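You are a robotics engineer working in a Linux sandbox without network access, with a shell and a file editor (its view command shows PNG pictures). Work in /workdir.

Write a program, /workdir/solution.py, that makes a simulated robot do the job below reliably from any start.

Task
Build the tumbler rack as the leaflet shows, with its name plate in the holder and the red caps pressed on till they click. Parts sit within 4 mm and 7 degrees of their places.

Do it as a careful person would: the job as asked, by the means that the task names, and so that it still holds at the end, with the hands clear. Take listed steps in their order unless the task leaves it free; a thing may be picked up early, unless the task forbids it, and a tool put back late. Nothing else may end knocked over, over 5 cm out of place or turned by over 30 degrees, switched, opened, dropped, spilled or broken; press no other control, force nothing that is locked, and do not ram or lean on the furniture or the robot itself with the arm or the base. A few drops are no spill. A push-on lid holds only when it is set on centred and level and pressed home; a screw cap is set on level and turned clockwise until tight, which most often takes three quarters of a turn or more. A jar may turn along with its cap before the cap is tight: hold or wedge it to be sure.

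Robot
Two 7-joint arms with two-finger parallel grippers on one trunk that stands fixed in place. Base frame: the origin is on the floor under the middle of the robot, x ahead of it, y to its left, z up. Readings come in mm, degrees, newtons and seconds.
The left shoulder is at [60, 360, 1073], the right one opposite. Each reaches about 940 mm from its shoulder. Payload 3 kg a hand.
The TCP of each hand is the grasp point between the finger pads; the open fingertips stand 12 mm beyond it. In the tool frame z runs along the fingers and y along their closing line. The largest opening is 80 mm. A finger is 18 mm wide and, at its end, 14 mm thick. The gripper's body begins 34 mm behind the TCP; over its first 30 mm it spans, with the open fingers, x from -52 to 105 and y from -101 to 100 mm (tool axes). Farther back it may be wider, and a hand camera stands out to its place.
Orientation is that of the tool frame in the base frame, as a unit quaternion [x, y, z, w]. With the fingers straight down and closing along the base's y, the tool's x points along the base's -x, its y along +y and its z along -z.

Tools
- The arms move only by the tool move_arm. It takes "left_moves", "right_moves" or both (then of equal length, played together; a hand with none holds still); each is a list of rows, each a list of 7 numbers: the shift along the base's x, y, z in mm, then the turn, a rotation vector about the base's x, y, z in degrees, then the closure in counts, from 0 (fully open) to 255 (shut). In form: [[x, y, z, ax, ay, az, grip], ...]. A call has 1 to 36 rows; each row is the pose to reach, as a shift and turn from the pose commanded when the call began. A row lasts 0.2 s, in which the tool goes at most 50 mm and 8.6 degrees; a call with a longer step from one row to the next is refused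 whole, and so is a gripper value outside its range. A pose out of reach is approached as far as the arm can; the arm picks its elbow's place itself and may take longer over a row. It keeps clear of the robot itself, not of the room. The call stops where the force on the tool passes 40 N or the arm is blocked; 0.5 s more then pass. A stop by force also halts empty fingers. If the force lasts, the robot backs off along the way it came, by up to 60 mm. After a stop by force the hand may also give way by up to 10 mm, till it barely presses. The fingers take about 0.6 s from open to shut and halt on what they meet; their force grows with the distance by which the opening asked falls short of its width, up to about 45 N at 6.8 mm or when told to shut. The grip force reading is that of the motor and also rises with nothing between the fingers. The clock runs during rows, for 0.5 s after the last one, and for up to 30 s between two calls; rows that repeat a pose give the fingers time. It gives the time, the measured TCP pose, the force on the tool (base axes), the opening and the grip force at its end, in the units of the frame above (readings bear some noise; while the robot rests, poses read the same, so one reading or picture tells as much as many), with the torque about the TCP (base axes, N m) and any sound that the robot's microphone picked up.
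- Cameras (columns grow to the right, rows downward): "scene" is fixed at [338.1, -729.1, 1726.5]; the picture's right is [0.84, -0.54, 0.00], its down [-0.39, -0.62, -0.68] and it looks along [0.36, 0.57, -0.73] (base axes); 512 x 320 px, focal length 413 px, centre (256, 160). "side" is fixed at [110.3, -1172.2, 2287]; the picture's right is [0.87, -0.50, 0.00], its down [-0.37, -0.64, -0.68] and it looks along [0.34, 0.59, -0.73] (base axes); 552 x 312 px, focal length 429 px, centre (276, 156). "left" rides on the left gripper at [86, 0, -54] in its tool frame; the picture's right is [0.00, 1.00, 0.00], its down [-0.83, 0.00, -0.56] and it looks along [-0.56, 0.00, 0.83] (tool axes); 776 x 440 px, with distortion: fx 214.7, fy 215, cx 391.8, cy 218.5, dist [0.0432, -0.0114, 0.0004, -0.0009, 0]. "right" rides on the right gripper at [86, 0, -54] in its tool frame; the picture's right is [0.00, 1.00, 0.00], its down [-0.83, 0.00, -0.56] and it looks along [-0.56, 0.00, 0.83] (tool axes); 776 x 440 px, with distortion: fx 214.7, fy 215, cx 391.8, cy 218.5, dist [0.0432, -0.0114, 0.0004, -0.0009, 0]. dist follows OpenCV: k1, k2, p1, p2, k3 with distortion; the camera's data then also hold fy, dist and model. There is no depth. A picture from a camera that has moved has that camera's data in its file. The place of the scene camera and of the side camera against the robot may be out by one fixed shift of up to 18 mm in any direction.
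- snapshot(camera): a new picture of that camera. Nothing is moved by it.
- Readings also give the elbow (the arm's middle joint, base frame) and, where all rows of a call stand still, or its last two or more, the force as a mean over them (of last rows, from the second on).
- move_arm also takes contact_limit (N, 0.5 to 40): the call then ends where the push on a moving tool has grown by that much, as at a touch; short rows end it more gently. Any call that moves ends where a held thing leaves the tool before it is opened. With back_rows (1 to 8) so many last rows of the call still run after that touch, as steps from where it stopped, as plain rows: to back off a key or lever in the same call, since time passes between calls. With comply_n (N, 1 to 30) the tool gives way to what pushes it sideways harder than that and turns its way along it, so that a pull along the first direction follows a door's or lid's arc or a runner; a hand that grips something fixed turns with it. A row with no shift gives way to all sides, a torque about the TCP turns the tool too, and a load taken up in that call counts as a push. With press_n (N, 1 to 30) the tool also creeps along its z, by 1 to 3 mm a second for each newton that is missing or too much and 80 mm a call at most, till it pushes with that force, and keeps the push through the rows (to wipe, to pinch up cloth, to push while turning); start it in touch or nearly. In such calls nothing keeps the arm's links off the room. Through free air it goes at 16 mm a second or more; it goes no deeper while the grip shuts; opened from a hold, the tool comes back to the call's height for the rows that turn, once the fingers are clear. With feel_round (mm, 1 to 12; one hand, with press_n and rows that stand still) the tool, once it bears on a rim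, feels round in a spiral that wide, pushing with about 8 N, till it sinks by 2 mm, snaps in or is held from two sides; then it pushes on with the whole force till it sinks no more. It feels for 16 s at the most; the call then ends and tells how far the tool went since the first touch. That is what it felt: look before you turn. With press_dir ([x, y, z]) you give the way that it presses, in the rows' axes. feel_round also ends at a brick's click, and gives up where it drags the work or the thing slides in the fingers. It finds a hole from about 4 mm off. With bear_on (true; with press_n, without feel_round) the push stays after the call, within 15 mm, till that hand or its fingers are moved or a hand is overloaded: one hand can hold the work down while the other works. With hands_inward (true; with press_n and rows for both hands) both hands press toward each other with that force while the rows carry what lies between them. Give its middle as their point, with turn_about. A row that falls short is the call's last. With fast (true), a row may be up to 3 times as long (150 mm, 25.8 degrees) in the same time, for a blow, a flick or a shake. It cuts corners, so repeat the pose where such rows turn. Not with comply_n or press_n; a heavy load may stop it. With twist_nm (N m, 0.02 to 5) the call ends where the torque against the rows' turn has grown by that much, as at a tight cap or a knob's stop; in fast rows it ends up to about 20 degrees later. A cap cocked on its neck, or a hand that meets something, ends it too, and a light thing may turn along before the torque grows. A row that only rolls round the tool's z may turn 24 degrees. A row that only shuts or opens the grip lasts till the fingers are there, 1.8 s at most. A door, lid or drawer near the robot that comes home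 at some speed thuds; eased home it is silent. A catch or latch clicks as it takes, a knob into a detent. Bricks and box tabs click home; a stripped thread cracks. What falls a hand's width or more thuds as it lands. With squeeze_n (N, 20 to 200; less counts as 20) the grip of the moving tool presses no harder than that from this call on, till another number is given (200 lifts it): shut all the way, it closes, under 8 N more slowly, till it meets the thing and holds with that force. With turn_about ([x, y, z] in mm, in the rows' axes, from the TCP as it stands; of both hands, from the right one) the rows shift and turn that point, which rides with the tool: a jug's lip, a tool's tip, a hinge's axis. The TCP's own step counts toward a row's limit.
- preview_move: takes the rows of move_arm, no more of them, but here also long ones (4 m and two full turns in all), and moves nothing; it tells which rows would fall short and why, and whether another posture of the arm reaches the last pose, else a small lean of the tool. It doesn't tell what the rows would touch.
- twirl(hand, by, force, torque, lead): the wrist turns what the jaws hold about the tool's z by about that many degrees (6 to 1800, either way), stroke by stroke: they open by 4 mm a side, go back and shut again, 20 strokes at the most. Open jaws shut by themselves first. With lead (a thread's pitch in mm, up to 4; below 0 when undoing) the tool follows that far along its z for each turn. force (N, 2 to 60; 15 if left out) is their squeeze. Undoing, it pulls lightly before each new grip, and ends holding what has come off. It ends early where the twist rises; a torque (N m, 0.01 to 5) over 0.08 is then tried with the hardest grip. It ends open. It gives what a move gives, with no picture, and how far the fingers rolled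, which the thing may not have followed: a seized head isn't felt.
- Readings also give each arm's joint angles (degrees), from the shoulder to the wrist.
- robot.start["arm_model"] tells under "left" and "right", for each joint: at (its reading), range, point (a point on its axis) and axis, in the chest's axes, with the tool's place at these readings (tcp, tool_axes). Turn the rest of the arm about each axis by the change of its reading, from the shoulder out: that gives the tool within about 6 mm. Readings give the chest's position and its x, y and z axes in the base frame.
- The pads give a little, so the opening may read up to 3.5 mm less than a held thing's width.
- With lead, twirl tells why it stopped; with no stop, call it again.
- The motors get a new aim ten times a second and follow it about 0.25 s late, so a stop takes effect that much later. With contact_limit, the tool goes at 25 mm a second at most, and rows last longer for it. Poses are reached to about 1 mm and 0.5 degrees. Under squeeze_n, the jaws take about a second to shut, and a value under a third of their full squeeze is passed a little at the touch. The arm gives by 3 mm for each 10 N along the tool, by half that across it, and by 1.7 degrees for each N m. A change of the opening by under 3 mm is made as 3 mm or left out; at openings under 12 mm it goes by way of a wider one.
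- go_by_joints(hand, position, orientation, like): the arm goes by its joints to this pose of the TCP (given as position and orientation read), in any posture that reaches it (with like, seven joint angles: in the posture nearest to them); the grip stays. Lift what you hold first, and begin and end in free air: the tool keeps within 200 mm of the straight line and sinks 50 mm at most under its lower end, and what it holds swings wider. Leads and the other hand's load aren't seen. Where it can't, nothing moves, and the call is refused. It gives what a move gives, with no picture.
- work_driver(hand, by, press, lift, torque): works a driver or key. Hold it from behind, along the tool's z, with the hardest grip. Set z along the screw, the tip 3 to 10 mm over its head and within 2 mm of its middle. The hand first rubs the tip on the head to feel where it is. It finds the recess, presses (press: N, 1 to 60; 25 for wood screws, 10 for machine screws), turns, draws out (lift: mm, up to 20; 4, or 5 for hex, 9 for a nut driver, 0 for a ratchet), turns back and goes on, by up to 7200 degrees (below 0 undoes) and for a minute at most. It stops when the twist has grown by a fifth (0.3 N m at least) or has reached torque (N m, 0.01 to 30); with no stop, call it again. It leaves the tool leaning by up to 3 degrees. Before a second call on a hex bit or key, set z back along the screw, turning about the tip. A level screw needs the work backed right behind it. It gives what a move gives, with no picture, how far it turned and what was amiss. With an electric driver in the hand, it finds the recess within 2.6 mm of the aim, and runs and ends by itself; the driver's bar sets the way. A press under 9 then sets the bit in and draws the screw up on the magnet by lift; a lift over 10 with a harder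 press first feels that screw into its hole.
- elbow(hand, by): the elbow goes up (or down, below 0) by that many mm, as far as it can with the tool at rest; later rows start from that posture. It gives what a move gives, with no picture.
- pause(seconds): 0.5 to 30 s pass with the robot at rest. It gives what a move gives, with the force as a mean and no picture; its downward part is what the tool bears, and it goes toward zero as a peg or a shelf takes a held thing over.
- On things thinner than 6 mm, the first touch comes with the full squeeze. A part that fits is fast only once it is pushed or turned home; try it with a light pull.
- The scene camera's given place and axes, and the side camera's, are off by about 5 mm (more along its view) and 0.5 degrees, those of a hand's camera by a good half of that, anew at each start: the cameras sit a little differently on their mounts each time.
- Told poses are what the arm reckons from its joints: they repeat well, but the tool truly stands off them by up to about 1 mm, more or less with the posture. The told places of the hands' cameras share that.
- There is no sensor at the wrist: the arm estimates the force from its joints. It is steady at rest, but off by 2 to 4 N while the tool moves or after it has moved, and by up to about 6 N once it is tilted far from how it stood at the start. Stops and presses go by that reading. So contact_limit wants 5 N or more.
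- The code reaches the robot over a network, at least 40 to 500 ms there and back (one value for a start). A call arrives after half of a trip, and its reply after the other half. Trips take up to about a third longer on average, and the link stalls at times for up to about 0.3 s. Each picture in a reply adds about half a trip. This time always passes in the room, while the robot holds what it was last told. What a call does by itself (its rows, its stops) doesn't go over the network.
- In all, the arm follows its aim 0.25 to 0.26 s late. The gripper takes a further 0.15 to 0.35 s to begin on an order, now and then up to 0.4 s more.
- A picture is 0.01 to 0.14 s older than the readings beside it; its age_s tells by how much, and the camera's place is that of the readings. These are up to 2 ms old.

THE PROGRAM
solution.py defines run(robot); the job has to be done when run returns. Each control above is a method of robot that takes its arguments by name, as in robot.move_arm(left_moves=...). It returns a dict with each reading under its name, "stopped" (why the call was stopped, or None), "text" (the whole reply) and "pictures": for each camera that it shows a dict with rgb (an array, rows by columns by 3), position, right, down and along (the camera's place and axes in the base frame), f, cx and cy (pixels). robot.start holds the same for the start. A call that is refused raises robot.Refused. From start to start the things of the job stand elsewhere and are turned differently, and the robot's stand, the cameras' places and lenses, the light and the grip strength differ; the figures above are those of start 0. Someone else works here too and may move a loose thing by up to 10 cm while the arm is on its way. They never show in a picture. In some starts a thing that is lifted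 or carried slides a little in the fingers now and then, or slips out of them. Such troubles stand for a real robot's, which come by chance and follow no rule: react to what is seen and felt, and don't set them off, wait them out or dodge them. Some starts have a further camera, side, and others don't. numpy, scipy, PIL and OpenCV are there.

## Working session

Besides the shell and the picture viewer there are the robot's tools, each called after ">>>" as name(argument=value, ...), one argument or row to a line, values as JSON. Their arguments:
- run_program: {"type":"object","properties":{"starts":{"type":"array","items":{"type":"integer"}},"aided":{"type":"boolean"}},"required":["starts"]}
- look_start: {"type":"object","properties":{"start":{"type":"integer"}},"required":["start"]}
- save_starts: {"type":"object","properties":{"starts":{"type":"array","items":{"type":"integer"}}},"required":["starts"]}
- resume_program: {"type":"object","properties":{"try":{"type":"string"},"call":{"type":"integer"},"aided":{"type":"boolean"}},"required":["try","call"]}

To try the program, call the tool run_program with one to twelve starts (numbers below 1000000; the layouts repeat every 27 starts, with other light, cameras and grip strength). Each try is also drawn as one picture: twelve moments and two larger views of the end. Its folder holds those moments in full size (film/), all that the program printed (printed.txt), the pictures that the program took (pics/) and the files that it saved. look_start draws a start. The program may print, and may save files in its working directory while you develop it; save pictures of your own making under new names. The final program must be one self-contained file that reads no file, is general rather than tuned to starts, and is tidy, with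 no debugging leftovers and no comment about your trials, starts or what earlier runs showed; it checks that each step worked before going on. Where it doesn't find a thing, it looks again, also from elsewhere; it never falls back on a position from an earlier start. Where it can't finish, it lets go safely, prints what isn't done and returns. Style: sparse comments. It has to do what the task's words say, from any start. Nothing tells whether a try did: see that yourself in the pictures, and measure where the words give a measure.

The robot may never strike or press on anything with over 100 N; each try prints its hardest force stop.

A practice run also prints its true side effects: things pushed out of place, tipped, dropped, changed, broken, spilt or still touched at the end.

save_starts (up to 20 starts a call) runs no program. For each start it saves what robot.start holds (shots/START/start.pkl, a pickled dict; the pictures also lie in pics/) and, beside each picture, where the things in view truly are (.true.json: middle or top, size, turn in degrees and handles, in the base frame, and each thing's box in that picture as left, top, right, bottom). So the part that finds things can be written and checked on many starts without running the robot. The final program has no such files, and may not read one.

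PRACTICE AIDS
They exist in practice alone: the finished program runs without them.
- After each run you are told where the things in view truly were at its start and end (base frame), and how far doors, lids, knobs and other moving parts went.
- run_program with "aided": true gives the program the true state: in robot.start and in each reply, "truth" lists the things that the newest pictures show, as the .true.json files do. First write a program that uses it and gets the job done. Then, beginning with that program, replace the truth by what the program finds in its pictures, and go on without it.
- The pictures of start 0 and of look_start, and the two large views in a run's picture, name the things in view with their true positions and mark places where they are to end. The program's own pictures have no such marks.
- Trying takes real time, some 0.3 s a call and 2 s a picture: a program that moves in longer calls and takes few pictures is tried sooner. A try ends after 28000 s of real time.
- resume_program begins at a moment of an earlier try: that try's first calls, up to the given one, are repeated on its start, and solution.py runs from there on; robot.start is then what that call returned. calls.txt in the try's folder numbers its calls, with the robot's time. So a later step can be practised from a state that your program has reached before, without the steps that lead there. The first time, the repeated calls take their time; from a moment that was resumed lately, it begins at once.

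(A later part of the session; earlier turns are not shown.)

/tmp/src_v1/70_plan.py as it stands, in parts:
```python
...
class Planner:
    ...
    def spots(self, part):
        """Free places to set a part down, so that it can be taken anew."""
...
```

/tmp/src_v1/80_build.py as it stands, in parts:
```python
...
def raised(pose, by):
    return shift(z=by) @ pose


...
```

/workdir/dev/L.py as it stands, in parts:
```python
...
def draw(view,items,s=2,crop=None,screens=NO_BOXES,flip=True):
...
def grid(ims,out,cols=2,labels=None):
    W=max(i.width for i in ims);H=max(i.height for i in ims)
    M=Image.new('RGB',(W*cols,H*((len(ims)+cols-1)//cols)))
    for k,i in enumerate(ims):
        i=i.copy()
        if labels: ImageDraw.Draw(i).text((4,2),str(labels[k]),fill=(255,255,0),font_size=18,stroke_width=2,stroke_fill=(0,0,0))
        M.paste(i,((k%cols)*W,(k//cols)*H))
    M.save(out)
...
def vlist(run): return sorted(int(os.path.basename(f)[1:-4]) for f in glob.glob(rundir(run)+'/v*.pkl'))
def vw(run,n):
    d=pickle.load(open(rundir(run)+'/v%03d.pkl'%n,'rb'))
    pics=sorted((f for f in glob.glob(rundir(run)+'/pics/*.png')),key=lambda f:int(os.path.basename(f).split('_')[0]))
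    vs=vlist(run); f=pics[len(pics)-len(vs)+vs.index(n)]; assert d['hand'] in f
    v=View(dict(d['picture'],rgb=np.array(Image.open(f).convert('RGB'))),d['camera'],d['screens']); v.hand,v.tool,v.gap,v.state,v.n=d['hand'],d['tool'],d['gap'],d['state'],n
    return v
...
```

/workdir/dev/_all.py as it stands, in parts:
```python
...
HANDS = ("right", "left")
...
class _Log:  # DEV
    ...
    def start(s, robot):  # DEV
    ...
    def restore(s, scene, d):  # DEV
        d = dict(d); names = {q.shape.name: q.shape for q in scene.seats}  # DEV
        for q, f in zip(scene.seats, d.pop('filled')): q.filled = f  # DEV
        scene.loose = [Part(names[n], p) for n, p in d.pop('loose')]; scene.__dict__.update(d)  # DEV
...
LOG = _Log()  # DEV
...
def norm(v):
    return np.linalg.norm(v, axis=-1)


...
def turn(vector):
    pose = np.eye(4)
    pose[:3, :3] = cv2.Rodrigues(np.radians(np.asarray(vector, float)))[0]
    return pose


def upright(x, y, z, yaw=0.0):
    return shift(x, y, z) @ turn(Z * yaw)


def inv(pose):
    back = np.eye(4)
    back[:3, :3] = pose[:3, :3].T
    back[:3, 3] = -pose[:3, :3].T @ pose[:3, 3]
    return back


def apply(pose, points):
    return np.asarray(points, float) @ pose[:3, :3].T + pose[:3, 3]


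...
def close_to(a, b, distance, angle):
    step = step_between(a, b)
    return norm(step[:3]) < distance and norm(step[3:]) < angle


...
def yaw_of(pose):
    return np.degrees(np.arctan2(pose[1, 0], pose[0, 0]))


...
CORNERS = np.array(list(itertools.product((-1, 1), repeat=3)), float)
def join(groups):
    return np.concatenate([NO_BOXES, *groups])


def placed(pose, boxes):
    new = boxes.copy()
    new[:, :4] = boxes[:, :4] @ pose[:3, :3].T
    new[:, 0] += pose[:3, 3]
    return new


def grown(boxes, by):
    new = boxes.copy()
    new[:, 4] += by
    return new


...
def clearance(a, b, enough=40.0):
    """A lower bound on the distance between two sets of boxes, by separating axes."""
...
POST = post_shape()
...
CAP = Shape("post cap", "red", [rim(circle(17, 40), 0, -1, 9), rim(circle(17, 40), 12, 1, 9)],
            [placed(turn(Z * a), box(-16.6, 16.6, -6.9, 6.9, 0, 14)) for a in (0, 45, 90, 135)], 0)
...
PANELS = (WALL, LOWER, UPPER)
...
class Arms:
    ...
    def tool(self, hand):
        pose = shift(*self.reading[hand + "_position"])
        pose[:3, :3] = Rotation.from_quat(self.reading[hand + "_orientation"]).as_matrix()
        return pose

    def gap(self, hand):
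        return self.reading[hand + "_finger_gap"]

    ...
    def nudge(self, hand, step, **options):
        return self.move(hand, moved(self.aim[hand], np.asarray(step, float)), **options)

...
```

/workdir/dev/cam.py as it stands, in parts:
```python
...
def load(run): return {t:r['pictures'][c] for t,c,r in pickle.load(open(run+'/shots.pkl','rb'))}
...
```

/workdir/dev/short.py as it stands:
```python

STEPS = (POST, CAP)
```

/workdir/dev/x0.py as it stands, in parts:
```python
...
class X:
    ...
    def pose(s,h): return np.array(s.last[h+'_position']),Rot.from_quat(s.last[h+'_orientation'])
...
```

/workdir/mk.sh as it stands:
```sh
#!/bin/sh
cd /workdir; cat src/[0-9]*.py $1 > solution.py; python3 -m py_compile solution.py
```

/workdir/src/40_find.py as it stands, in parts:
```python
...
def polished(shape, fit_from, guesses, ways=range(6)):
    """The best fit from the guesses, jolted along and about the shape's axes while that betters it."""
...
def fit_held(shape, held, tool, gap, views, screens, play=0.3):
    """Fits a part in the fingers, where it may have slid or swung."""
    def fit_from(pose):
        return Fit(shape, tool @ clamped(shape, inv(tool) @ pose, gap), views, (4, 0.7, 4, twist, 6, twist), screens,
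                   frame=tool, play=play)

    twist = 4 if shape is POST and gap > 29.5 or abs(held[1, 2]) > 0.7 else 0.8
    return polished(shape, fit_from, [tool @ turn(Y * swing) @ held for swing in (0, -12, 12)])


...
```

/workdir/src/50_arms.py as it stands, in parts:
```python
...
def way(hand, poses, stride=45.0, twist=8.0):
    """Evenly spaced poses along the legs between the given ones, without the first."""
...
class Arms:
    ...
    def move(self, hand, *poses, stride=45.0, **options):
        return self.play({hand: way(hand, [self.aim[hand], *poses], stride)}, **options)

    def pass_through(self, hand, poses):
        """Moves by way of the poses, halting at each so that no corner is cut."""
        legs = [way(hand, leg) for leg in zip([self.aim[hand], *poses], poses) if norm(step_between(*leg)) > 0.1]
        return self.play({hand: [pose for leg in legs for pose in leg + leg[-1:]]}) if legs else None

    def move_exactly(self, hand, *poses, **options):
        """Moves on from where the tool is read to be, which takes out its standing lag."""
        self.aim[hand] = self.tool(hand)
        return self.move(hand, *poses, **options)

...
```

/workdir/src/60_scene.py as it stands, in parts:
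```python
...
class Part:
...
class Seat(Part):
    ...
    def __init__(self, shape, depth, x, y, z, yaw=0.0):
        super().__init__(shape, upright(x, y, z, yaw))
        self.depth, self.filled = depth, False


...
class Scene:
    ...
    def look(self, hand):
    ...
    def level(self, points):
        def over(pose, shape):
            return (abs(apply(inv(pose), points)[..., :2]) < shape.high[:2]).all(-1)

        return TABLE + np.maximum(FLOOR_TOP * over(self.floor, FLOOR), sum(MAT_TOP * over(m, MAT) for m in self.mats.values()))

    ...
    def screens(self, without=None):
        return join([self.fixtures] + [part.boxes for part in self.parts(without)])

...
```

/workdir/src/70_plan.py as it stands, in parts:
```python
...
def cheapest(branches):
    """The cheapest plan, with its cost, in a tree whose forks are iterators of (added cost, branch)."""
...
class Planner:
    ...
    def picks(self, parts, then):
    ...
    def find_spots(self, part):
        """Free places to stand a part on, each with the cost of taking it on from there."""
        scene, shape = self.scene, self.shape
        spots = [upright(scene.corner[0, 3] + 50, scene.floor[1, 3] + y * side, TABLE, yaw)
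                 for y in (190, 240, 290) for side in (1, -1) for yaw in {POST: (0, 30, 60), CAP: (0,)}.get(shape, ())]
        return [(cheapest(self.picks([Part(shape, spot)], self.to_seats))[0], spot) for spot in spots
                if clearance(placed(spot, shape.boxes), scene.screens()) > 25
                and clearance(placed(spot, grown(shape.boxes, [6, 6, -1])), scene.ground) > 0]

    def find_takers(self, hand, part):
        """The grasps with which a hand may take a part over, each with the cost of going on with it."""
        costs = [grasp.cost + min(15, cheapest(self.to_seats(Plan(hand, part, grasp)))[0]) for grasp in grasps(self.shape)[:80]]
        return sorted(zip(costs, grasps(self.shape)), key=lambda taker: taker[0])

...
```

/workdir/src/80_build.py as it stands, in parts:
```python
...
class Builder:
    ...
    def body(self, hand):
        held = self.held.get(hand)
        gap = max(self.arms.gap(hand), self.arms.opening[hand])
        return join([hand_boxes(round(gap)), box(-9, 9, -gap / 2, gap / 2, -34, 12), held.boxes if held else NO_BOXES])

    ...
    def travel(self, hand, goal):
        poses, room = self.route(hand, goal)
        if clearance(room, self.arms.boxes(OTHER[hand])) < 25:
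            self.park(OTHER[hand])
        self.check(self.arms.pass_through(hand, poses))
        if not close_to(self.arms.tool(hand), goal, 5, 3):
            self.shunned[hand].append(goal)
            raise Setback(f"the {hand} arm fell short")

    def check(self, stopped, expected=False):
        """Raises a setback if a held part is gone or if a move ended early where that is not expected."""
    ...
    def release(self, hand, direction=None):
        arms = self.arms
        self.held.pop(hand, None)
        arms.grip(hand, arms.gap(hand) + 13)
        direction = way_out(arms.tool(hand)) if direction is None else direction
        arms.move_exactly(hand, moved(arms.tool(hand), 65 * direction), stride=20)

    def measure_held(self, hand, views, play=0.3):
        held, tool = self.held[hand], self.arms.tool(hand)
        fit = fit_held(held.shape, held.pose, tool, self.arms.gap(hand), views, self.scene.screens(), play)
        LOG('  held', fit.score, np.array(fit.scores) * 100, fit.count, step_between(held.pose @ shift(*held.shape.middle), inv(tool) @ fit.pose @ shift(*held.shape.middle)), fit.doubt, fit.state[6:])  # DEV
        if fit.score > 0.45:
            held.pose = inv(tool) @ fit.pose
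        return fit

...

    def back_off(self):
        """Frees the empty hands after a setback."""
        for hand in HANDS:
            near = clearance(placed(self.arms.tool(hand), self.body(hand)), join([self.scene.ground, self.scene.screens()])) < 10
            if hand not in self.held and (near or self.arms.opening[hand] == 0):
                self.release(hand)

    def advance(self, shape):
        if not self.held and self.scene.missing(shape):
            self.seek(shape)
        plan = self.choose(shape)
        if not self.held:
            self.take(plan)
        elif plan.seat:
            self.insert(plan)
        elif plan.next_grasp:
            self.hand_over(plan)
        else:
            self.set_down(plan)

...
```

View /workdir/runs/015_start19/film.png

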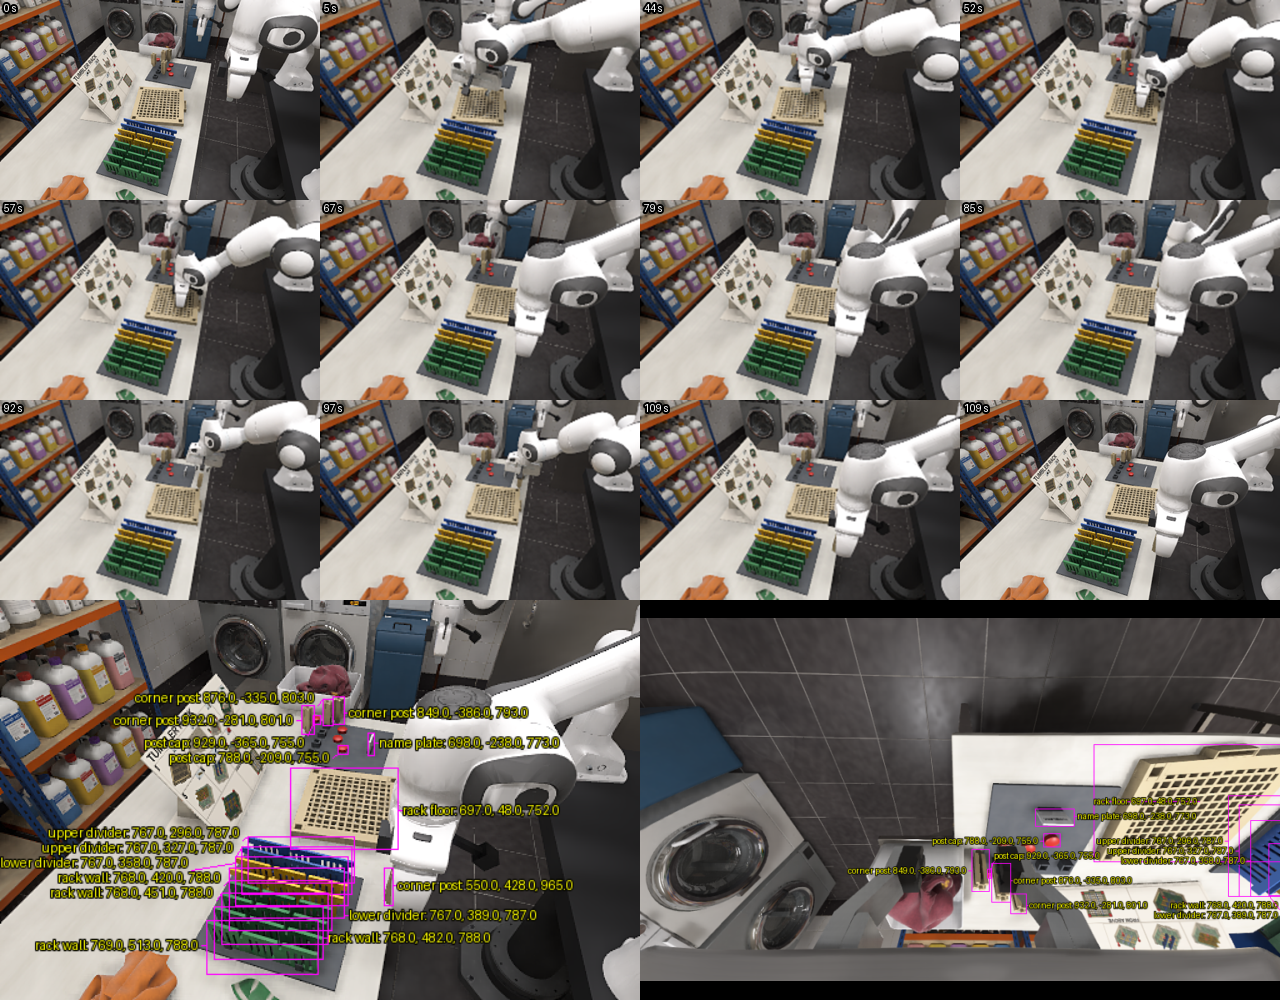

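```bash
cd /workdir && sed -i 's/self.depth, self.filled = depth, False/self.depth, self.filled, self.tries = depth, False, 0/' src/60_scene.py && cat > dev/probe2.py <<'E'

def run(robot):
    robot = LOG.start(robot)
    b = Builder(robot); sc, a = b.scene, b.arms
    LOG.restore(sc, pickle.load(open('/workdir/resume.pkl', 'rb')))
    def tr():
        r = robot.snapshot(camera='left'); T = a.tool('left')
        for t in r['truth']:
            if t['name'] == 'corner post' and norm(np.array(t['centre']) - T[:3, 3]) < 80: print(r['time_s'], T[:3, 3], apply(inv(T), t['centre']), t['tilt'], a.gap('left'))
    a.opening['left'] = 0
    tr()
    for k in range(4):
        a.nudge('left', [54, 80, 60 * (k == 0)]); tr()
    for k in range(4):
        a.nudge('left', [0, 200 * (-1) ** (k + 1), 0]); tr()
E
./mk.sh dev/probe2.py; cp runs/015_start19/m042.pkl resume.pkl
```

```text
(no output)
```

>>> resume_program(
  try="015_start19",
  call=51,
  aided=true,
)

```text
start 19: the program crashed; ended at 99 s after 1 calls; force stops 0; side effects: gr post2 is still touched; picture: runs/016_start19/film.png
truly, at the start (base frame, mm): rack floor middle [776.0, 87.0, 752.0], turned -79.0 degrees; corner post middle [932.0, -281.0, 801.0], turned -13.0 degrees; corner post middle [849.0, -386.0, 793.0], turned 75.0 degrees; corner post middle [837.0, -204.0, 801.0], turned 173.0 degrees; corner post middle [876.0, -335.0, 803.0], turned -91.0 degrees; rack wall middle [769.0, 513.0, 788.0], turned -1.0 degrees; rack wall middle [768.0, 482.0, 788.0], turned -1.0 degrees; rack wall middle [768.0, 451.0, 788.0], turned -1.0 degrees; rack wall middle [768.0, 420.0, 788.0], turned -1.0 degrees; lower divider middle [767.0, 389.0, 787.0], turned -1.0 degrees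; upper divider middle [767.0, 327.0, 787.0], turned -1.0 degrees; lower divider middle [767.0, 358.0, 787.0], turned -1.0 degrees; upper divider middle [767.0, 296.0, 787.0], turned -1.0 degrees; name plate middle [698.0, -238.0, 773.0], turned -91.0 degrees; post cap middle [929.0, -365.0, 755.0], turned -71.0 degrees; post cap middle [788.0, -209.0, 755.0], turned -91.0 degrees
truly, at the end (base frame, mm): rack floor middle [697.0, 48.0, 752.0], turned -84.0 degrees; corner post middle [932.0, -281.0, 801.0], turned -13.0 degrees; corner post middle [849.0, -386.0, 793.0], turned 75.0 degrees; corner post middle [592.0, -142.0, 821.0], turned 180.0 degrees; corner post middle [876.0, -335.0, 803.0], turned -91.0 degrees; rack wall middle [769.0, 513.0, 788.0], turned -1.0 degrees; rack wall middle [768.0, 482.0, 788.0], turned -1.0 degrees; rack wall middle [768.0, 451.0, 788.0], turned -1.0 degrees; rack wall middle [768.0, 420.0, 788.0], turned -1.0 degrees; lower divider middle [767.0, 389.0, 787.0], turned -1.0 degrees; upper divider middle [767.0, 327.0, 787.0], turned -1.0 degrees; lower divider middle [767.0, 358.0, 787.0], turned -1.0 degrees; upper divider middle [767.0, 296.0, 787.0], turned -1.0 degrees; name plate middle [698.0, -238.0, 773.0], turned -91.0 degrees; post cap middle [929.0, -365.0, 755.0], turned -71.0 degrees; post cap middle [788.0, -209.0, 755.0], turned -91.0 degrees
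Traceback (most recent call last):
  File "solution.py", line 1741, in run
    tr()
    ~~^^
  File "solution.py", line 1739, in tr
    if t['name'] == 'corner post' and norm(np.array(t['centre']) - T[:3, 3]) < 80: print(r['time_s'], T[:3, 3], apply(inv(T), t['centre']), t['tilt'], a.gap('left'))
                                                                                         ~^^^^^^^^^^
KeyError: 'time_s'
```

```bash
cd /workdir && sed -i "s/print(r\['time_s'\]/print(a.reading['time_s']/" dev/probe2.py && ./mk.sh dev/probe2.py
```

```text
(no output)
```

>>> resume_program(
  try="015_start19",
  call=51,
  aided=true,
)

```text
start 19: the program ran to its end; ended at 113 s after 17 calls; force stops 0; side effects: gr post2 is still touched; picture: runs/017_start19/film.png
truly, at the start (base frame, mm): rack floor middle [776.0, 87.0, 752.0], turned -79.0 degrees; corner post middle [932.0, -281.0, 801.0], turned -13.0 degrees; corner post middle [849.0, -386.0, 793.0], turned 75.0 degrees; corner post middle [837.0, -204.0, 801.0], turned 173.0 degrees; corner post middle [876.0, -335.0, 803.0], turned -91.0 degrees; rack wall middle [769.0, 513.0, 788.0], turned -1.0 degrees; rack wall middle [768.0, 482.0, 788.0], turned -1.0 degrees; rack wall middle [768.0, 451.0, 788.0], turned -1.0 degrees; rack wall middle [768.0, 420.0, 788.0], turned -1.0 degrees; lower divider middle [767.0, 389.0, 787.0], turned -1.0 degrees; upper divider middle [767.0, 327.0, 787.0], turned -1.0 degrees; lower divider middle [767.0, 358.0, 787.0], turned -1.0 degrees; upper divider middle [767.0, 296.0, 787.0], turned -1.0 degrees; name plate middle [698.0, -238.0, 773.0], turned -91.0 degrees; post cap middle [929.0, -365.0, 755.0], turned -71.0 degrees; post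 cap middle [788.0, -209.0, 755.0], turned -91.0 degrees
truly, at the end (base frame, mm): rack floor middle [697.0, 48.0, 752.0], turned -84.0 degrees; corner post middle [932.0, -281.0, 801.0], turned -13.0 degrees; corner post middle [849.0, -386.0, 793.0], turned 75.0 degrees; corner post middle [808.0, 257.0, 881.0], turned -180.0 degrees; corner post middle [876.0, -335.0, 803.0], turned -91.0 degrees; rack wall middle [769.0, 513.0, 788.0], turned -1.0 degrees; rack wall middle [768.0, 482.0, 788.0], turned -1.0 degrees; rack wall middle [768.0, 451.0, 788.0], turned -1.0 degrees; rack wall middle [768.0, 420.0, 788.0], turned -1.0 degrees; lower divider middle [767.0, 389.0, 787.0], turned -1.0 degrees; upper divider middle [767.0, 327.0, 787.0], turned -1.0 degrees; lower divider middle [767.0, 358.0, 787.0], turned -1.0 degrees; upper divider middle [767.0, 296.0, 787.0], turned -1.0 degrees; name plate middle [698.0, -238.0, 773.0], turned -91.0 degrees; post cap middle [929.0, -365.0, 755.0], turned -71.0 degrees; post cap middle [788.0, -209.0, 755.0], turned -91.0 degrees
98.4 [ 592.5 -141.1  849.7] [-0.8 -0.6 28.7] 0 27.8
99.8 [646.5 -61.6 909.3] [-0.3 -0.5 28.3] 0 27.8
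101.3 [699.9  18.6 909.7] [ 0.6  0.  27.7] 0 27.8
102.8 [754.1  99.2 910.4] [-0.  -0.2 29.4] 0 27.8
104.2 [808.1 178.5 909.8] [ 0.7 -0.2 28.8] 0 27.8
106.0 [807.4  57.1 909.4] [-0.   0.5 28.4] 0 27.8
108.0 [808.  257.2 910.2] [ 1.  -0.2 28.2] 0 27.8
110.8 [807.6  58.1 908.9] [-0.   0.3 27.9] 0 27.8
112.8 [807.4 256.9 909.7] [ 1.2  0.4 28.7] 0 27.8
```

```bash
cd /workdir && python3 - <<'E'
p='/workdir/src/50_arms.py'; s=open(p).read()
s=s.replace('''    def pass_through(self, hand, poses):
        """Moves by way of the poses, halting at each so that no corner is cut."""
        legs = [way(hand, leg) for''','''    def pass_through(self, hand, poses, stride=45.0):
        """Moves by way of the poses, halting at each so that no corner is cut."""
        legs = [way(hand, leg, stride) for''')
open(p,'w').write(s)
p='/workdir/src/40_find.py'; s=open(p).read()
s=s.replace('''    return polished(shape, fit_from, [tool @ turn(Y * swing) @ held for swing in (0, -12, 12)])
''','''    return polished(shape, fit_from, [raised(tool @ turn(Y * swing) @ held, -sag)
                                      for sag in range(0, 30, 7) for swing in (0, -12, 12)], (0, 1, 2, 4) if shape in PANELS else range(6))
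''')
open(p,'w').write(s)
p='/workdir/src/70_plan.py'; s=open(p).read()
a=s.index('        spots = [upright('); b=s.index('    def find_takers')
s=s[:a]+'''        spots = []
        for x, y in [(0, 0), *itertools.product((-90, -40, 10), (-290, -240, -190, 190, 240))]:
            middle = scene.floor[:3, 3] + (x, y, 0)
            levels = scene.level(middle + CORNERS * 22)
            for yaw in {POST: (0, 30, 60), CAP: (0,)}.get(shape, ()):
                spot = upright(*middle[:2], levels[0], yaw_of(scene.floor) + yaw)
                if not np.ptp(levels) and clearance(placed(spot, grown(shape.boxes, [22, 22, -1])), scene.screens()) > 0:
                    spots.append((cheapest(self.picks([Part(shape, spot)], self.to_seats))[0] + 2 * (x < -50), spot))
        return spots

'''+s[b:]
open(p,'w').write(s)
p='/workdir/src/80_build.py'; s=open(p).read()
s=s.replace('''        self.check(self.arms.pass_through(hand, poses))
        if not close_to(self.arms.tool(hand), goal, 5, 3):''','''        if hand in self.held:
            last = min(poses[1][2, 3] - goal[2, 3], 15)
            self.check(self.arms.pass_through(hand, poses[:2] + [raised(goal, last)], 28))
            self.check(last > 1 and self.arms.move(hand, goal, contact_limit=9))
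        else:
            self.check(self.arms.pass_through(hand, poses))
        if not close_to(self.arms.tool(hand), goal, 5, 3):''')
a=s.index('    def back_off'); b=s.index('    def advance')
s=s[:a]+'''    def back_off(self):
        """Frees the hands after a setback."""
        arms, things = self.arms, join([self.scene.ground, self.scene.screens()])
        for hand in HANDS:
            if hand in self.held:
                self.check(arms.move_exactly(hand, raised(arms.tool(hand), 35), stride=15))
                self.measure_held(hand, [self.scene.look(hand)])
            elif arms.opening[hand] == 0 or clearance(placed(arms.tool(hand), self.body(hand)), things) < 10:
                self.release(hand)

'''+s[b:]
open(p,'w').write(s)
E
./mk.sh dev/short.py; rm resume.pkl
```

```text
(no output)
```

>>> run_program(
  starts=[0,19],
)

```text
start 0: the program ran to its end; ended at 468 s after 230 calls; force stops 3, the hardest at 48 N; side effects: gr post0 is still touched; picture: runs/018_start0/film.png
truly, at the start (base frame, mm): rack floor middle [771.0, 38.0, 752.0], turned -89.0 degrees; corner post middle [865.0, -192.0, 803.0], turned -90.0 degrees; corner post middle [939.0, -353.0, 793.0], turned 128.0 degrees; corner post middle [811.0, -307.0, 801.0], turned 106.0 degrees; corner post middle [874.0, -446.0, 791.0], turned 1.0 degrees; rack wall middle [791.0, 448.0, 788.0], turned -4.0 degrees; rack wall middle [789.0, 417.0, 788.0], turned -4.0 degrees; rack wall middle [787.0, 386.0, 788.0], turned -4.0 degrees; rack wall middle [785.0, 355.0, 788.0], turned -4.0 degrees; lower divider middle [783.0, 324.0, 787.0], turned -4.0 degrees; upper divider middle [780.0, 263.0, 787.0], turned -4.0 degrees; lower divider middle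 [782.0, 294.0, 787.0], turned -4.0 degrees; upper divider middle [778.0, 232.0, 787.0], turned -4.0 degrees; name plate middle [685.0, -285.0, 773.0], turned -90.0 degrees; post cap middle [775.0, -192.0, 755.0], turned -90.0 degrees; post cap middle [775.0, -254.0, 755.0], turned -90.0 degrees
truly, at the end (base frame, mm): rack floor middle [755.0, 81.0, 752.0], turned -84.0 degrees; corner post middle [529.0, 430.0, 995.0], turned -90.0 degrees; corner post middle [939.0, -353.0, 793.0], turned 128.0 degrees; corner post middle [867.0, 211.0, 800.0], turned 96.0 degrees; corner post middle [874.0, -446.0, 791.0], turned 1.0 degrees; rack wall middle [784.0, 468.0, 788.0], turned 0.0 degrees; rack wall middle [784.0, 437.0, 788.0], turned 0.0 degrees; rack wall middle [784.0, 405.0, 788.0], turned 0.0 degrees; rack wall middle [784.0, 374.0, 788.0], turned 0.0 degrees; lower divider middle [784.0, 343.0, 787.0], turned 0.0 degrees; upper divider middle [784.0, 281.0, 787.0], turned 0.0 degrees; lower divider middle [784.0, 312.0, 787.0], turned 0.0 degrees; upper divider middle [784.0, 250.0, 787.0], turned 0.0 degrees; name plate middle [685.0, -285.0, 773.0], turned -90.0 degrees; post cap middle [775.0, -192.0, 755.0], turned -90.0 degrees; post cap middle [775.0, -254.0, 755.0], turned -90.0 degrees
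Setback: the rack is not seen.
Setback: an arm was stopped.
Setback: an arm was stopped.
Setback: an arm was stopped.
Not done: name plate, corner post, corner post, corner post, corner post, rack wall, rack wall, rack wall, rack wall, lower divider, lower divider, upper divider, upper divider, post cap, post cap, post cap, post cap

start 19: the program ran to its end; ended at 192 s after 121 calls; force stops 0; side effects: none; picture: runs/018_start19/film.png
truly, at the start (base frame, mm): rack floor middle [776.0, 87.0, 752.0], turned -79.0 degrees; corner post middle [932.0, -281.0, 801.0], turned -13.0 degrees; corner post middle [849.0, -386.0, 793.0], turned 75.0 degrees; corner post middle [837.0, -204.0, 801.0], turned 173.0 degrees; corner post middle [876.0, -335.0, 803.0], turned -91.0 degrees; rack wall middle [769.0, 513.0, 788.0], turned -1.0 degrees; rack wall middle [768.0, 482.0, 788.0], turned -1.0 degrees; rack wall middle [768.0, 451.0, 788.0], turned -1.0 degrees; rack wall middle [768.0, 420.0, 788.0], turned -1.0 degrees; lower divider middle [767.0, 389.0, 787.0], turned -1.0 degrees; upper divider middle [767.0, 327.0, 787.0], turned -1.0 degrees; lower divider middle [767.0, 358.0, 787.0], turned -1.0 degrees; upper divider middle [767.0, 296.0, 787.0], turned -1.0 degrees; name plate middle [698.0, -238.0, 773.0], turned -91.0 degrees; post cap middle [929.0, -365.0, 755.0], turned -71.0 degrees; post cap middle [788.0, -209.0, 755.0], turned -91.0 degrees
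truly, at the end (base frame, mm): rack floor middle [697.0, 46.0, 752.0], turned -86.0 degrees; corner post middle [579.0, 156.0, 800.0], turned 94.0 degrees; corner post middle [917.0, -399.0, 754.0], turned 80.0 degrees; corner post middle [814.0, 172.0, 800.0], turned -176.0 degrees; corner post middle [831.0, -63.0, 800.0], turned -86.0 degrees; rack wall middle [769.0, 513.0, 788.0], turned -1.0 degrees; rack wall middle [768.0, 482.0, 788.0], turned -1.0 degrees; rack wall middle [768.0, 451.0, 788.0], turned -1.0 degrees; rack wall middle [768.0, 420.0, 788.0], turned -1.0 degrees; lower divider middle [767.0, 389.0, 787.0], turned -1.0 degrees; upper divider middle [767.0, 327.0, 787.0], turned -1.0 degrees; lower divider middle [767.0, 358.0, 787.0], turned -1.0 degrees; upper divider middle [767.0, 296.0, 787.0], turned -1.0 degrees; name plate middle [698.0, -238.0, 773.0], turned -91.0 degrees; post cap middle [951.0, -346.0, 752.0], turned -74.0 degrees; post cap middle [788.0, -209.0, 755.0], turned -91.0 degrees
Setback: the corner post slipped out.
Setback: no way is found to bring a corner post to its place.
Setback: no way is found to bring a corner post to its place.
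Setback: no way is found to bring a corner post to its place.
Not done: name plate, corner post, rack wall, rack wall, rack wall, rack wall, lower divider, lower divider, upper divider, upper divider, post cap, post cap, post cap, post cap
```

```bash
cd /workdir; cat > lg.sh <<'E'
#!/bin/sh
# lg.sh run [from to]: brief log ; with range shows moves too
f=$(ls -d /workdir/runs/$1*)/log.txt
if [ -z "$2" ]; then grep -v -e "view #" -e "^      #" -e register -e "^ plan" -e confirm $f | sed -e 's/  */ /g' -e 's/\[ /[/g' | cut -c1-${W:-230}
else awk -v a=$2 -v b=$3 '/#[0-9]+/{match($0,/#[0-9]+/); n=substr($0,RSTART+1,RLENGTH-1)+0} n>=a&&n<=b' $f | sed -e 's/  */ /g' -e 's/\[ /[/g' -e 's/; the commanded pose.*//' | cut -c1-${W:-250}; fi
E
chmod +x lg.sh; ./lg.sh 018_start0 | grep -v found | head -30; ./lg.sh 018_start19 | grep -v -e "found [rlun]"
```

```text
holder [5.1 0.1 0.1 1.1]
calib [-0.6 3.2 1.2 -0.1 0.3 -0. -0.4 -0.9 -0.6 -0.1 0. 0.3 778.4 39. 740. 1. ] 0.82
mat [784.1 340.2 740. ] yaw -3.6 tilt 0.0 0.58
mat [774.8 -284.9 740.1] yaw -0.0 tilt 0.0 0.76
MARK 12 57 s real
floor off [-80.4 -39. 0. 0. 0. -1. ]
floor off [-12.6 -8.1 0. 0. 0. -1.8]
floor off [-3.6 -2.3 0. 0. 0. -2. ]
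MARK 26 103 s real
PLAN corner post right 6.33 from [810.9 -306.7 748.5] yaw 106.3 tilt 0.1 to [815.4 124.3 746. ] yaw 92.0 tilt 0.0 seat grasp [0. 0. 82.] (28, 50) [14. -48. 0. 196.] [2. -50. 0. 182.] 153.32 6.03
 preview 13 right hand would fall short: row 11, 12, 13 (row 11: joint 6 at its end (1 is at the shoulder); short by 178.0 mm and 6.0 degrees; another posture of the arm reaches the last pose)
PLAN corner post right 6.95 from [810.9 -306.7 748.5] yaw 106.3 tilt 0.1 to [815.4 124.3 746. ] yaw 92.0 tilt 0.0 seat grasp [0. 0. 82.] (39.6, 61.6) [44. -24. 0. 61.] [37. -34. 0. 47.] 111.10 13.04
 held 0.85 [84.6] 126 [-0.1 0.2 -0.3 -0.3 -0.1 -0.2] [0.4 0.3 0.3 0.3 0.6 0.3] [-0. 0. 0.]
 lowered [0.2 -0.2 0.6 0. -0.1 0.1]
SETBACK the rack is not seen
MARK 46 150 s real
 forget lower divider [783.4 324.3 748. ] yaw -3.6 tilt 0.4
 not corner post [816.6 123.9 746.2] yaw -87.6 tilt 0.3 0.76 502 0.91
PLAN corner post right 6.59 from [865. -191.7 749.9] yaw -90.2 tilt 0.0 to [815.8 124.5 746. ] yaw -88.0 tilt 0.0 seat grasp [0. 0. 82.] (28, 50) [-0. -50. 0. -0.] [2. -50. 0. 2.] 86.85 5.65
 held 0.61 [52. 73.7] 184 [0. 0.2 -0.2 -0. 1.3 -0. ] [0.4 0.3 0.3 0.5 0.6 0.4] [-0.1 -0. -0.1 0.1 0.1 0.1]
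 held 0.79 [78.5] 74 [-0.3 -0.1 0.6 0.2 -2.1 -0. ] [0.5 0.3 0.4 0.5 1.2 0.5] [-0. 0. -0.]
 lowered [0.5 0.1 0.5 0. -0.4 -0.2]
MARK 100 312 s real
 unwound right [-7.2, -6.1, -1.0, 135.2, -0.2, 51.2, -7.9]
 not corner post [814. 155.7 744.7] yaw -67.2 tilt 16.7 0.52 202 0.93
 not corner post [861.4 177.2 781.2] yaw -64.2 tilt 93.2 0.43 364 0.85
 not corner post [738.6 128.8 777.8] yaw -73.4 tilt 90.0 0.34 379 0.78
 not corner post [896.8 476.7 846.9] yaw 75.6 tilt 180.0 0.36 261 0.81
 not corner post [966.3 532.5 749.9] yaw 136.1 tilt 86.5 0.61 20 0.56
 not corner post [1051.6 66.3 752.8] yaw 50.5 tilt 88.2 0.78 33 0.00
holder [5.5 0.1 0. 0.7]
calib [-3.6 2.5 -1.2 0.1 0.3 -0.1 0.2 1.9 -4.3 0. -0.2 0. 782.6 88.5 739.9 10.9] 1.32
mat [767.2 403.4 740. ] yaw -0.5 tilt 0.0 0.60
mat [786.9 -239.8 740. ] yaw -1.2 tilt 0.0 0.78
 found corner post [836.9 -204.4 748.3] yaw 173.3 tilt 0.1 0.83 723 0.91
 found corner post [875.2 -334.7 750. ] yaw 179.1 tilt 0.1 0.86 570 0.94
 found corner post [931.2 -281.1 748.2] yaw -102.4 tilt 0.0 0.87 448 0.86
 found corner post [848.2 -386.2 740.3] yaw 75.2 tilt 0.1 0.81 539 0.96
 found post cap [814.6 -319.6 748.5] yaw -7.6 tilt 0.0 0.90 154 0.98
 found post cap [787.8 -209.1 748.5] yaw 0.0 tilt 0.0 0.92 151 0.97
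 found post cap [815.9 -260.7 748.4] yaw -8.9 tilt 0.1 0.91 149 0.97
MARK 12 51 s real
floor off [-86.6 -47.2 0. 0. 0. -10.9]
floor off [-13.7 -7.9 0. 0. 0. -4.4]
floor off [-12.4 -7.5 0. 0. 0. -4.3]
floor off [-7.5 -4.7 0. 0. 0. -4.1]
MARK 33 114 s real
PLAN corner post right 8.13 from [836.9 -204.4 748.3] yaw 173.3 tilt 0.1 to [703.5 46. 764. ] yaw -175.9 tilt 0.0 SPOT grasp [0. 0. 82.] (28, 50) [-1. -10. 0. -7.] [1. -10. 0. 4.] 46.02 75.89
 held 0.81 [81.5] 112 [0.3 0.4 -0.2 0.5 0.4 -0.2] [0.5 0.3 0.4 0.2 0.3 0.5] [-0. 0.1 0. ]
 lowered [0.5 0.5 -0.1 -0. 0.1 -0.3]
MARK 49 153 s real
PLAN corner post left 1.37 from [703.5 46. 764. ] yaw -175.9 tilt 0.0 to [812.8 172.1 746. ] yaw -175.9 tilt 0.0 seat grasp [0. 0. 82.] (28, 50) [-0. -0. 0. -86.] [-0. -0. 0. -86.] 91.02 30.36
 held 0.81 [81.] 106 [-0.5 -0.1 0.4 -0. -0.2 -0. ] [0.5 0.3 0.4 0.2 0.3 0.6] [-0. -0. -0.]
 lowered [0.4 -0. 0.4 0.1 -0.1 0.1]
 inspect corner post 0.82 122 0.99 [0.1 0. 0.4 -0.1 -0.1 0.3]
MARK 67 189 s real
PLAN corner post right 3.36 from [848.2 -386.2 740.3] yaw 75.2 tilt 0.1 to [830.7 -62.1 746. ] yaw 4.0 tilt 0.0 seat grasp [0. 0. 82.] (28, 50) [19. -5. 0. 75.] [1. -20. 0. 4.] 28.91 39.09
SETBACK the corner post slipped out
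MARK 80 212 s real
 found corner post [863.5 -390. 754.3] yaw -99.7 tilt 90.0 0.75 338 0.95
PLAN corner post right 2.20 from [875.2 -334.7 750. ] yaw 179.1 tilt 0.1 to [830.3 -63.4 746. ] yaw -175.9 tilt 0.0 seat grasp [0. 0. 82.] (28, 50) [-0. -20. 0. -1.] [1. -20. 0. 4.] 52.79 39.94
 held 0.76 [75.7] 92 [-0.1 0.5 0. 0.1 1.3 0.2] [0.5 0.3 0.4 0.3 0.5 0.7] [-0. 0.1 0. ]
 lowered [-0.2 0.3 1. -0. 0.1 -0.1]
 inspect corner post 0.80 126 1.00 [0. 0.3 0.6 -0.2 -0.1 -0.4]
MARK 103 262 s real
PLAN corner post right 3.45 from [931.2 -281.1 748.2] yaw -102.4 tilt 0.0 to [578.5 156. 746. ] yaw 4.0 tilt 0.0 seat grasp [0. 0. 82.] (28, 50) [-9. -39. 0. -12.] [40. 3. -0. 94.] 27.30 139.08
 held 0.75 [75.3] 75 [-0.5 0.5 -0.1 0.3 -0. 0. ] [0.7 0.3 0.6 0.4 1.3 0.6] [-0.1 -0. -0. ]
 lowered [0.5 -0.4 0.8 -0.2 0. -0. ]
 inspect corner post 0.79 126 1.00 [0.4 -0.2 0.6 0.1 0. 0.4]
MARK 120 298 s real
SETBACK no way is found to bring a corner post to its place
MARK 120 299 s real
SETBACK no way is found to bring a corner post to its place
MARK 120 299 s real
SETBACK no way is found to bring a corner post to its place
```

```bash
cd /workdir && ./lg.sh 018_start0 42 56 | grep -v PLAN; ./lg.sh 018_start19 76 80;  ./lg.sh 018_start19 104 113 | cut -c1-150; cd dev; python3 - <<'E'
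from L import *
V=[vw('018_start0',46)]+[vw('018_start19',n) for n in vlist('018_start19') if n>80]
print([v.n for v in V])
grid([draw(v,[],0.66) for v in V[:9]],'/workdir/v/a.png',3,[v.n for v in V])
E
```

```text
 #42 t83 r 2 [816.8 124.8 850.1] [36. -35. 46.] err [-0.3 -0.1 0.4 0. 0.4 -0. ] F [0.8 -0.5 -2.4] gap 38.60 q [23 75 20 52 6 7 -32] 
 #43 t85 r 2 [816.8 124.8 824.1] [36. -35. 46.] err [0. -0.3 3.6 0. -0.1 0.1] F [-0.3 -2.2 -0.2] gap 38.60 q [23 80 21 48 6 7 -33] {'contact_limit': 10} 
 lowered [0.2 -0.2 0.6 0. -0.1 0.1]
 #44 t86 r 1 [816.8 124.5 827.7] [36. -35. 46.] err [-0.1 0. 0. 0. -0.1 -0. ] F [1.3 -1.5 -4.2] gap 51.80 q [23 79 21 48 6 7 -33] 
 #45 t88 r 4 [816.6 124.6 892.7] [36. -35. 46.] err [0.1 0.9 -4.1 -0. 0. -0. ] F [2.8 1.9 -4.7] gap 51.80 q [22 70 19 56 6 8 -31] 
 view #46 right
 register right 0.20 4 [0.5 -0.1 0.1 -0. -0. 0.1]
SETBACK the rack is not seen
MARK 46 150 s real
 #47 t93 r 16 [540. -430. 1010.] [0. -0. 0.] err [0. 0.4 -0.6 -0. 0.3 -0. ] F [2.1 0.6 -1.3] gap 51.80 q [-13 -6 5 135 1 51 -9] 
 #48 t96 l 10 [740. 90. 985.] [-0. -0. -55.] err [-0.4 -0.1 -0.5 0. 0. -0.3] F [0.9 -0.1 0.2] gap 80.10 q [17 38 6 76 -4 66 -32] 
 view #49 left
 #50 t98 l 6 [750. 240. 985.] [-0. 0. -95.] err [0.3 0. -0.2 0.1 -0.2 -0.3] F [0.6 0.3 0.2] gap 80.10 q [2 32 10 87 -6 62 -82] 
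 view #51 left
 #52 t102 l 15 [800. 280. 985.] [0. -0. 10.] err [0. 0.4 -0.1 -0.1 0.3 -0. ] F [-0.2 1. 1. ] gap 80.10 q [11 41 -7 70 5 69 14] 
 view #53 left
 register left 0.90 712 [0.2 -1. 0.2 -0. -0. 0.1]
 forget lower divider [783.4 324.3 748. ] yaw -3.6 tilt 0.4
 found lower divider [783.3 324.1 748. ] yaw -3.6 tilt 0.4 0.72 474 0.41
 not corner post [816.6 123.9 746.2] yaw -87.6 tilt 0.3 0.76 502 0.91
 #54 t107 l 6 [620. 180. 985.] [-0. -0. -20.] err [-0.4 0.4 0.3 0. 0. -0.3] F [0.8 0.7 0.7] gap 80.10 q [17 12 0 116 0 52 -2] 
 view #55 left
 #56 t110 r 10 [740. -90. 985.] [0. -0. 55.] err [0.6 0.1 0. 0. -0.3 0.1] F [1.3 -0.2 -0.4] gap 79.80 q [9 39 18 76 -13 67 -27] 
 #76 t129 r 3 [847.5 -387.3 850.2] [19. -5. 75.] err [-0.5 -0.1 -0.2 -0. -0. -0. ] F [-1.4 0.2 0. ] gap 27.80 q [-9 59 5 61 18 58 -91] 
 plan corner post right 1.21 from [847.3 -387.2 768.3] yaw 75.4 tilt 0.1 to [830.7 -62.1 746. ] yaw 4.0 tilt 0.0 seat grasp [-0.3 -0. 81.7] (28, 80.0) [19. -5. 0. 75.] [1. -20. 0. 4.] 31.86 39.27
 #78 t130 r 22 [830.4 -62.2 875.7] [1. -20. 4.] err [17.4 -325.5 57.1 -0.1 -0.1 71.4] F [-0.7 0. -0.6] gap 0.00 q [-9 53 5 60 17 65 -88] stopped in row 4 (right hand): the held thing left the tool
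SETBACK the corner post slipped out
 #79 t131 r 1 [847.8 -387.7 932.8] [19. -5. 75.] err [0.2 0.1 0.4 0. -0. -0. ] F [0. 0.2 -1.1] gap 13.00 q [-9 53 5 60 17 65 -88] 
 #80 t133 r 4 [847.8 -387.6 998.2] [19. -5. 75.] err [-0.2 -0.1 -0.1 0. -0. 0. ] F [-1. 1.2 0.2] gap 13.00 q [-9 50 5 56 16 72 -86] 
MARK 80 212 s real
 #106 t168 r 11 [931.2 -281.1 885.2] [-9. -39. -12.] err [-0.4 -0.2 -0.6 -0.2 -0.2 -0.2] F [-2.2 2. 0.6] gap 49.90 q [21 65 -24 63 9 18 23] 
 view #107 right
 confirm corner post 0.81 130 1.00 [0.1 0.1 -0.4 -0.1 0.1 -0.2]
 #108 t169 r 1 [931.4 -280.8 876.8] [-9. -39. -13.] err [-0.4 0.1 -0.3 -0.1 -0.3 -0.1] F [-3. 2.2 0.3] gap 49.90 q [21 66 -24 63 9 17 23] 
 #109 t172 r 2 [931.4 -280.8 829.8] [-9. -39. -13.] err [0.5 0.1 0.1 -0.3 0.1 -0. ] F [-2.3 1.4 -0.1] gap 49.90 q [20 72 -24 58 9 16 24] {'contact_lim
 #110 t173 r 1 [931.6 -280.8 829.8] [-9. -39. -13.] err [0.5 -0.6 0.3 0.2 0.3 -0.1] F [-3.2 1.7 -0.8] gap 27.60 q [20 72 -23 58 9 16 24] 
 #111 t174 r 3 [931.7 -281. 857.9] [-9. -39. -13.] err [-0.3 0.4 -0.5 0.2 0.2 0.1] F [-2.6 2.3 -2.1] gap 27.60 q [20 68 -23 61 9 17 23] 
 plan corner post right 0.95 from [930.6 -280.4 775.1] yaw -102.6 tilt 0.0 to [578.5 156. 746. ] yaw 4.0 tilt 0.0 seat grasp [0. 0.8 82.3] (28, 80.0) 
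 #113 t180 r 25 [578.4 156.8 867.8] [40. 3. 94.] err [0.2 -0.1 -0.4 -0.2 -0.2 0. ] F [-2.1 0. 0.1] gap 27.60 q [2 52 45 101 4 18 -70] 
[46, 82, 84, 86, 90, 98, 103, 107, 115, 120]
```

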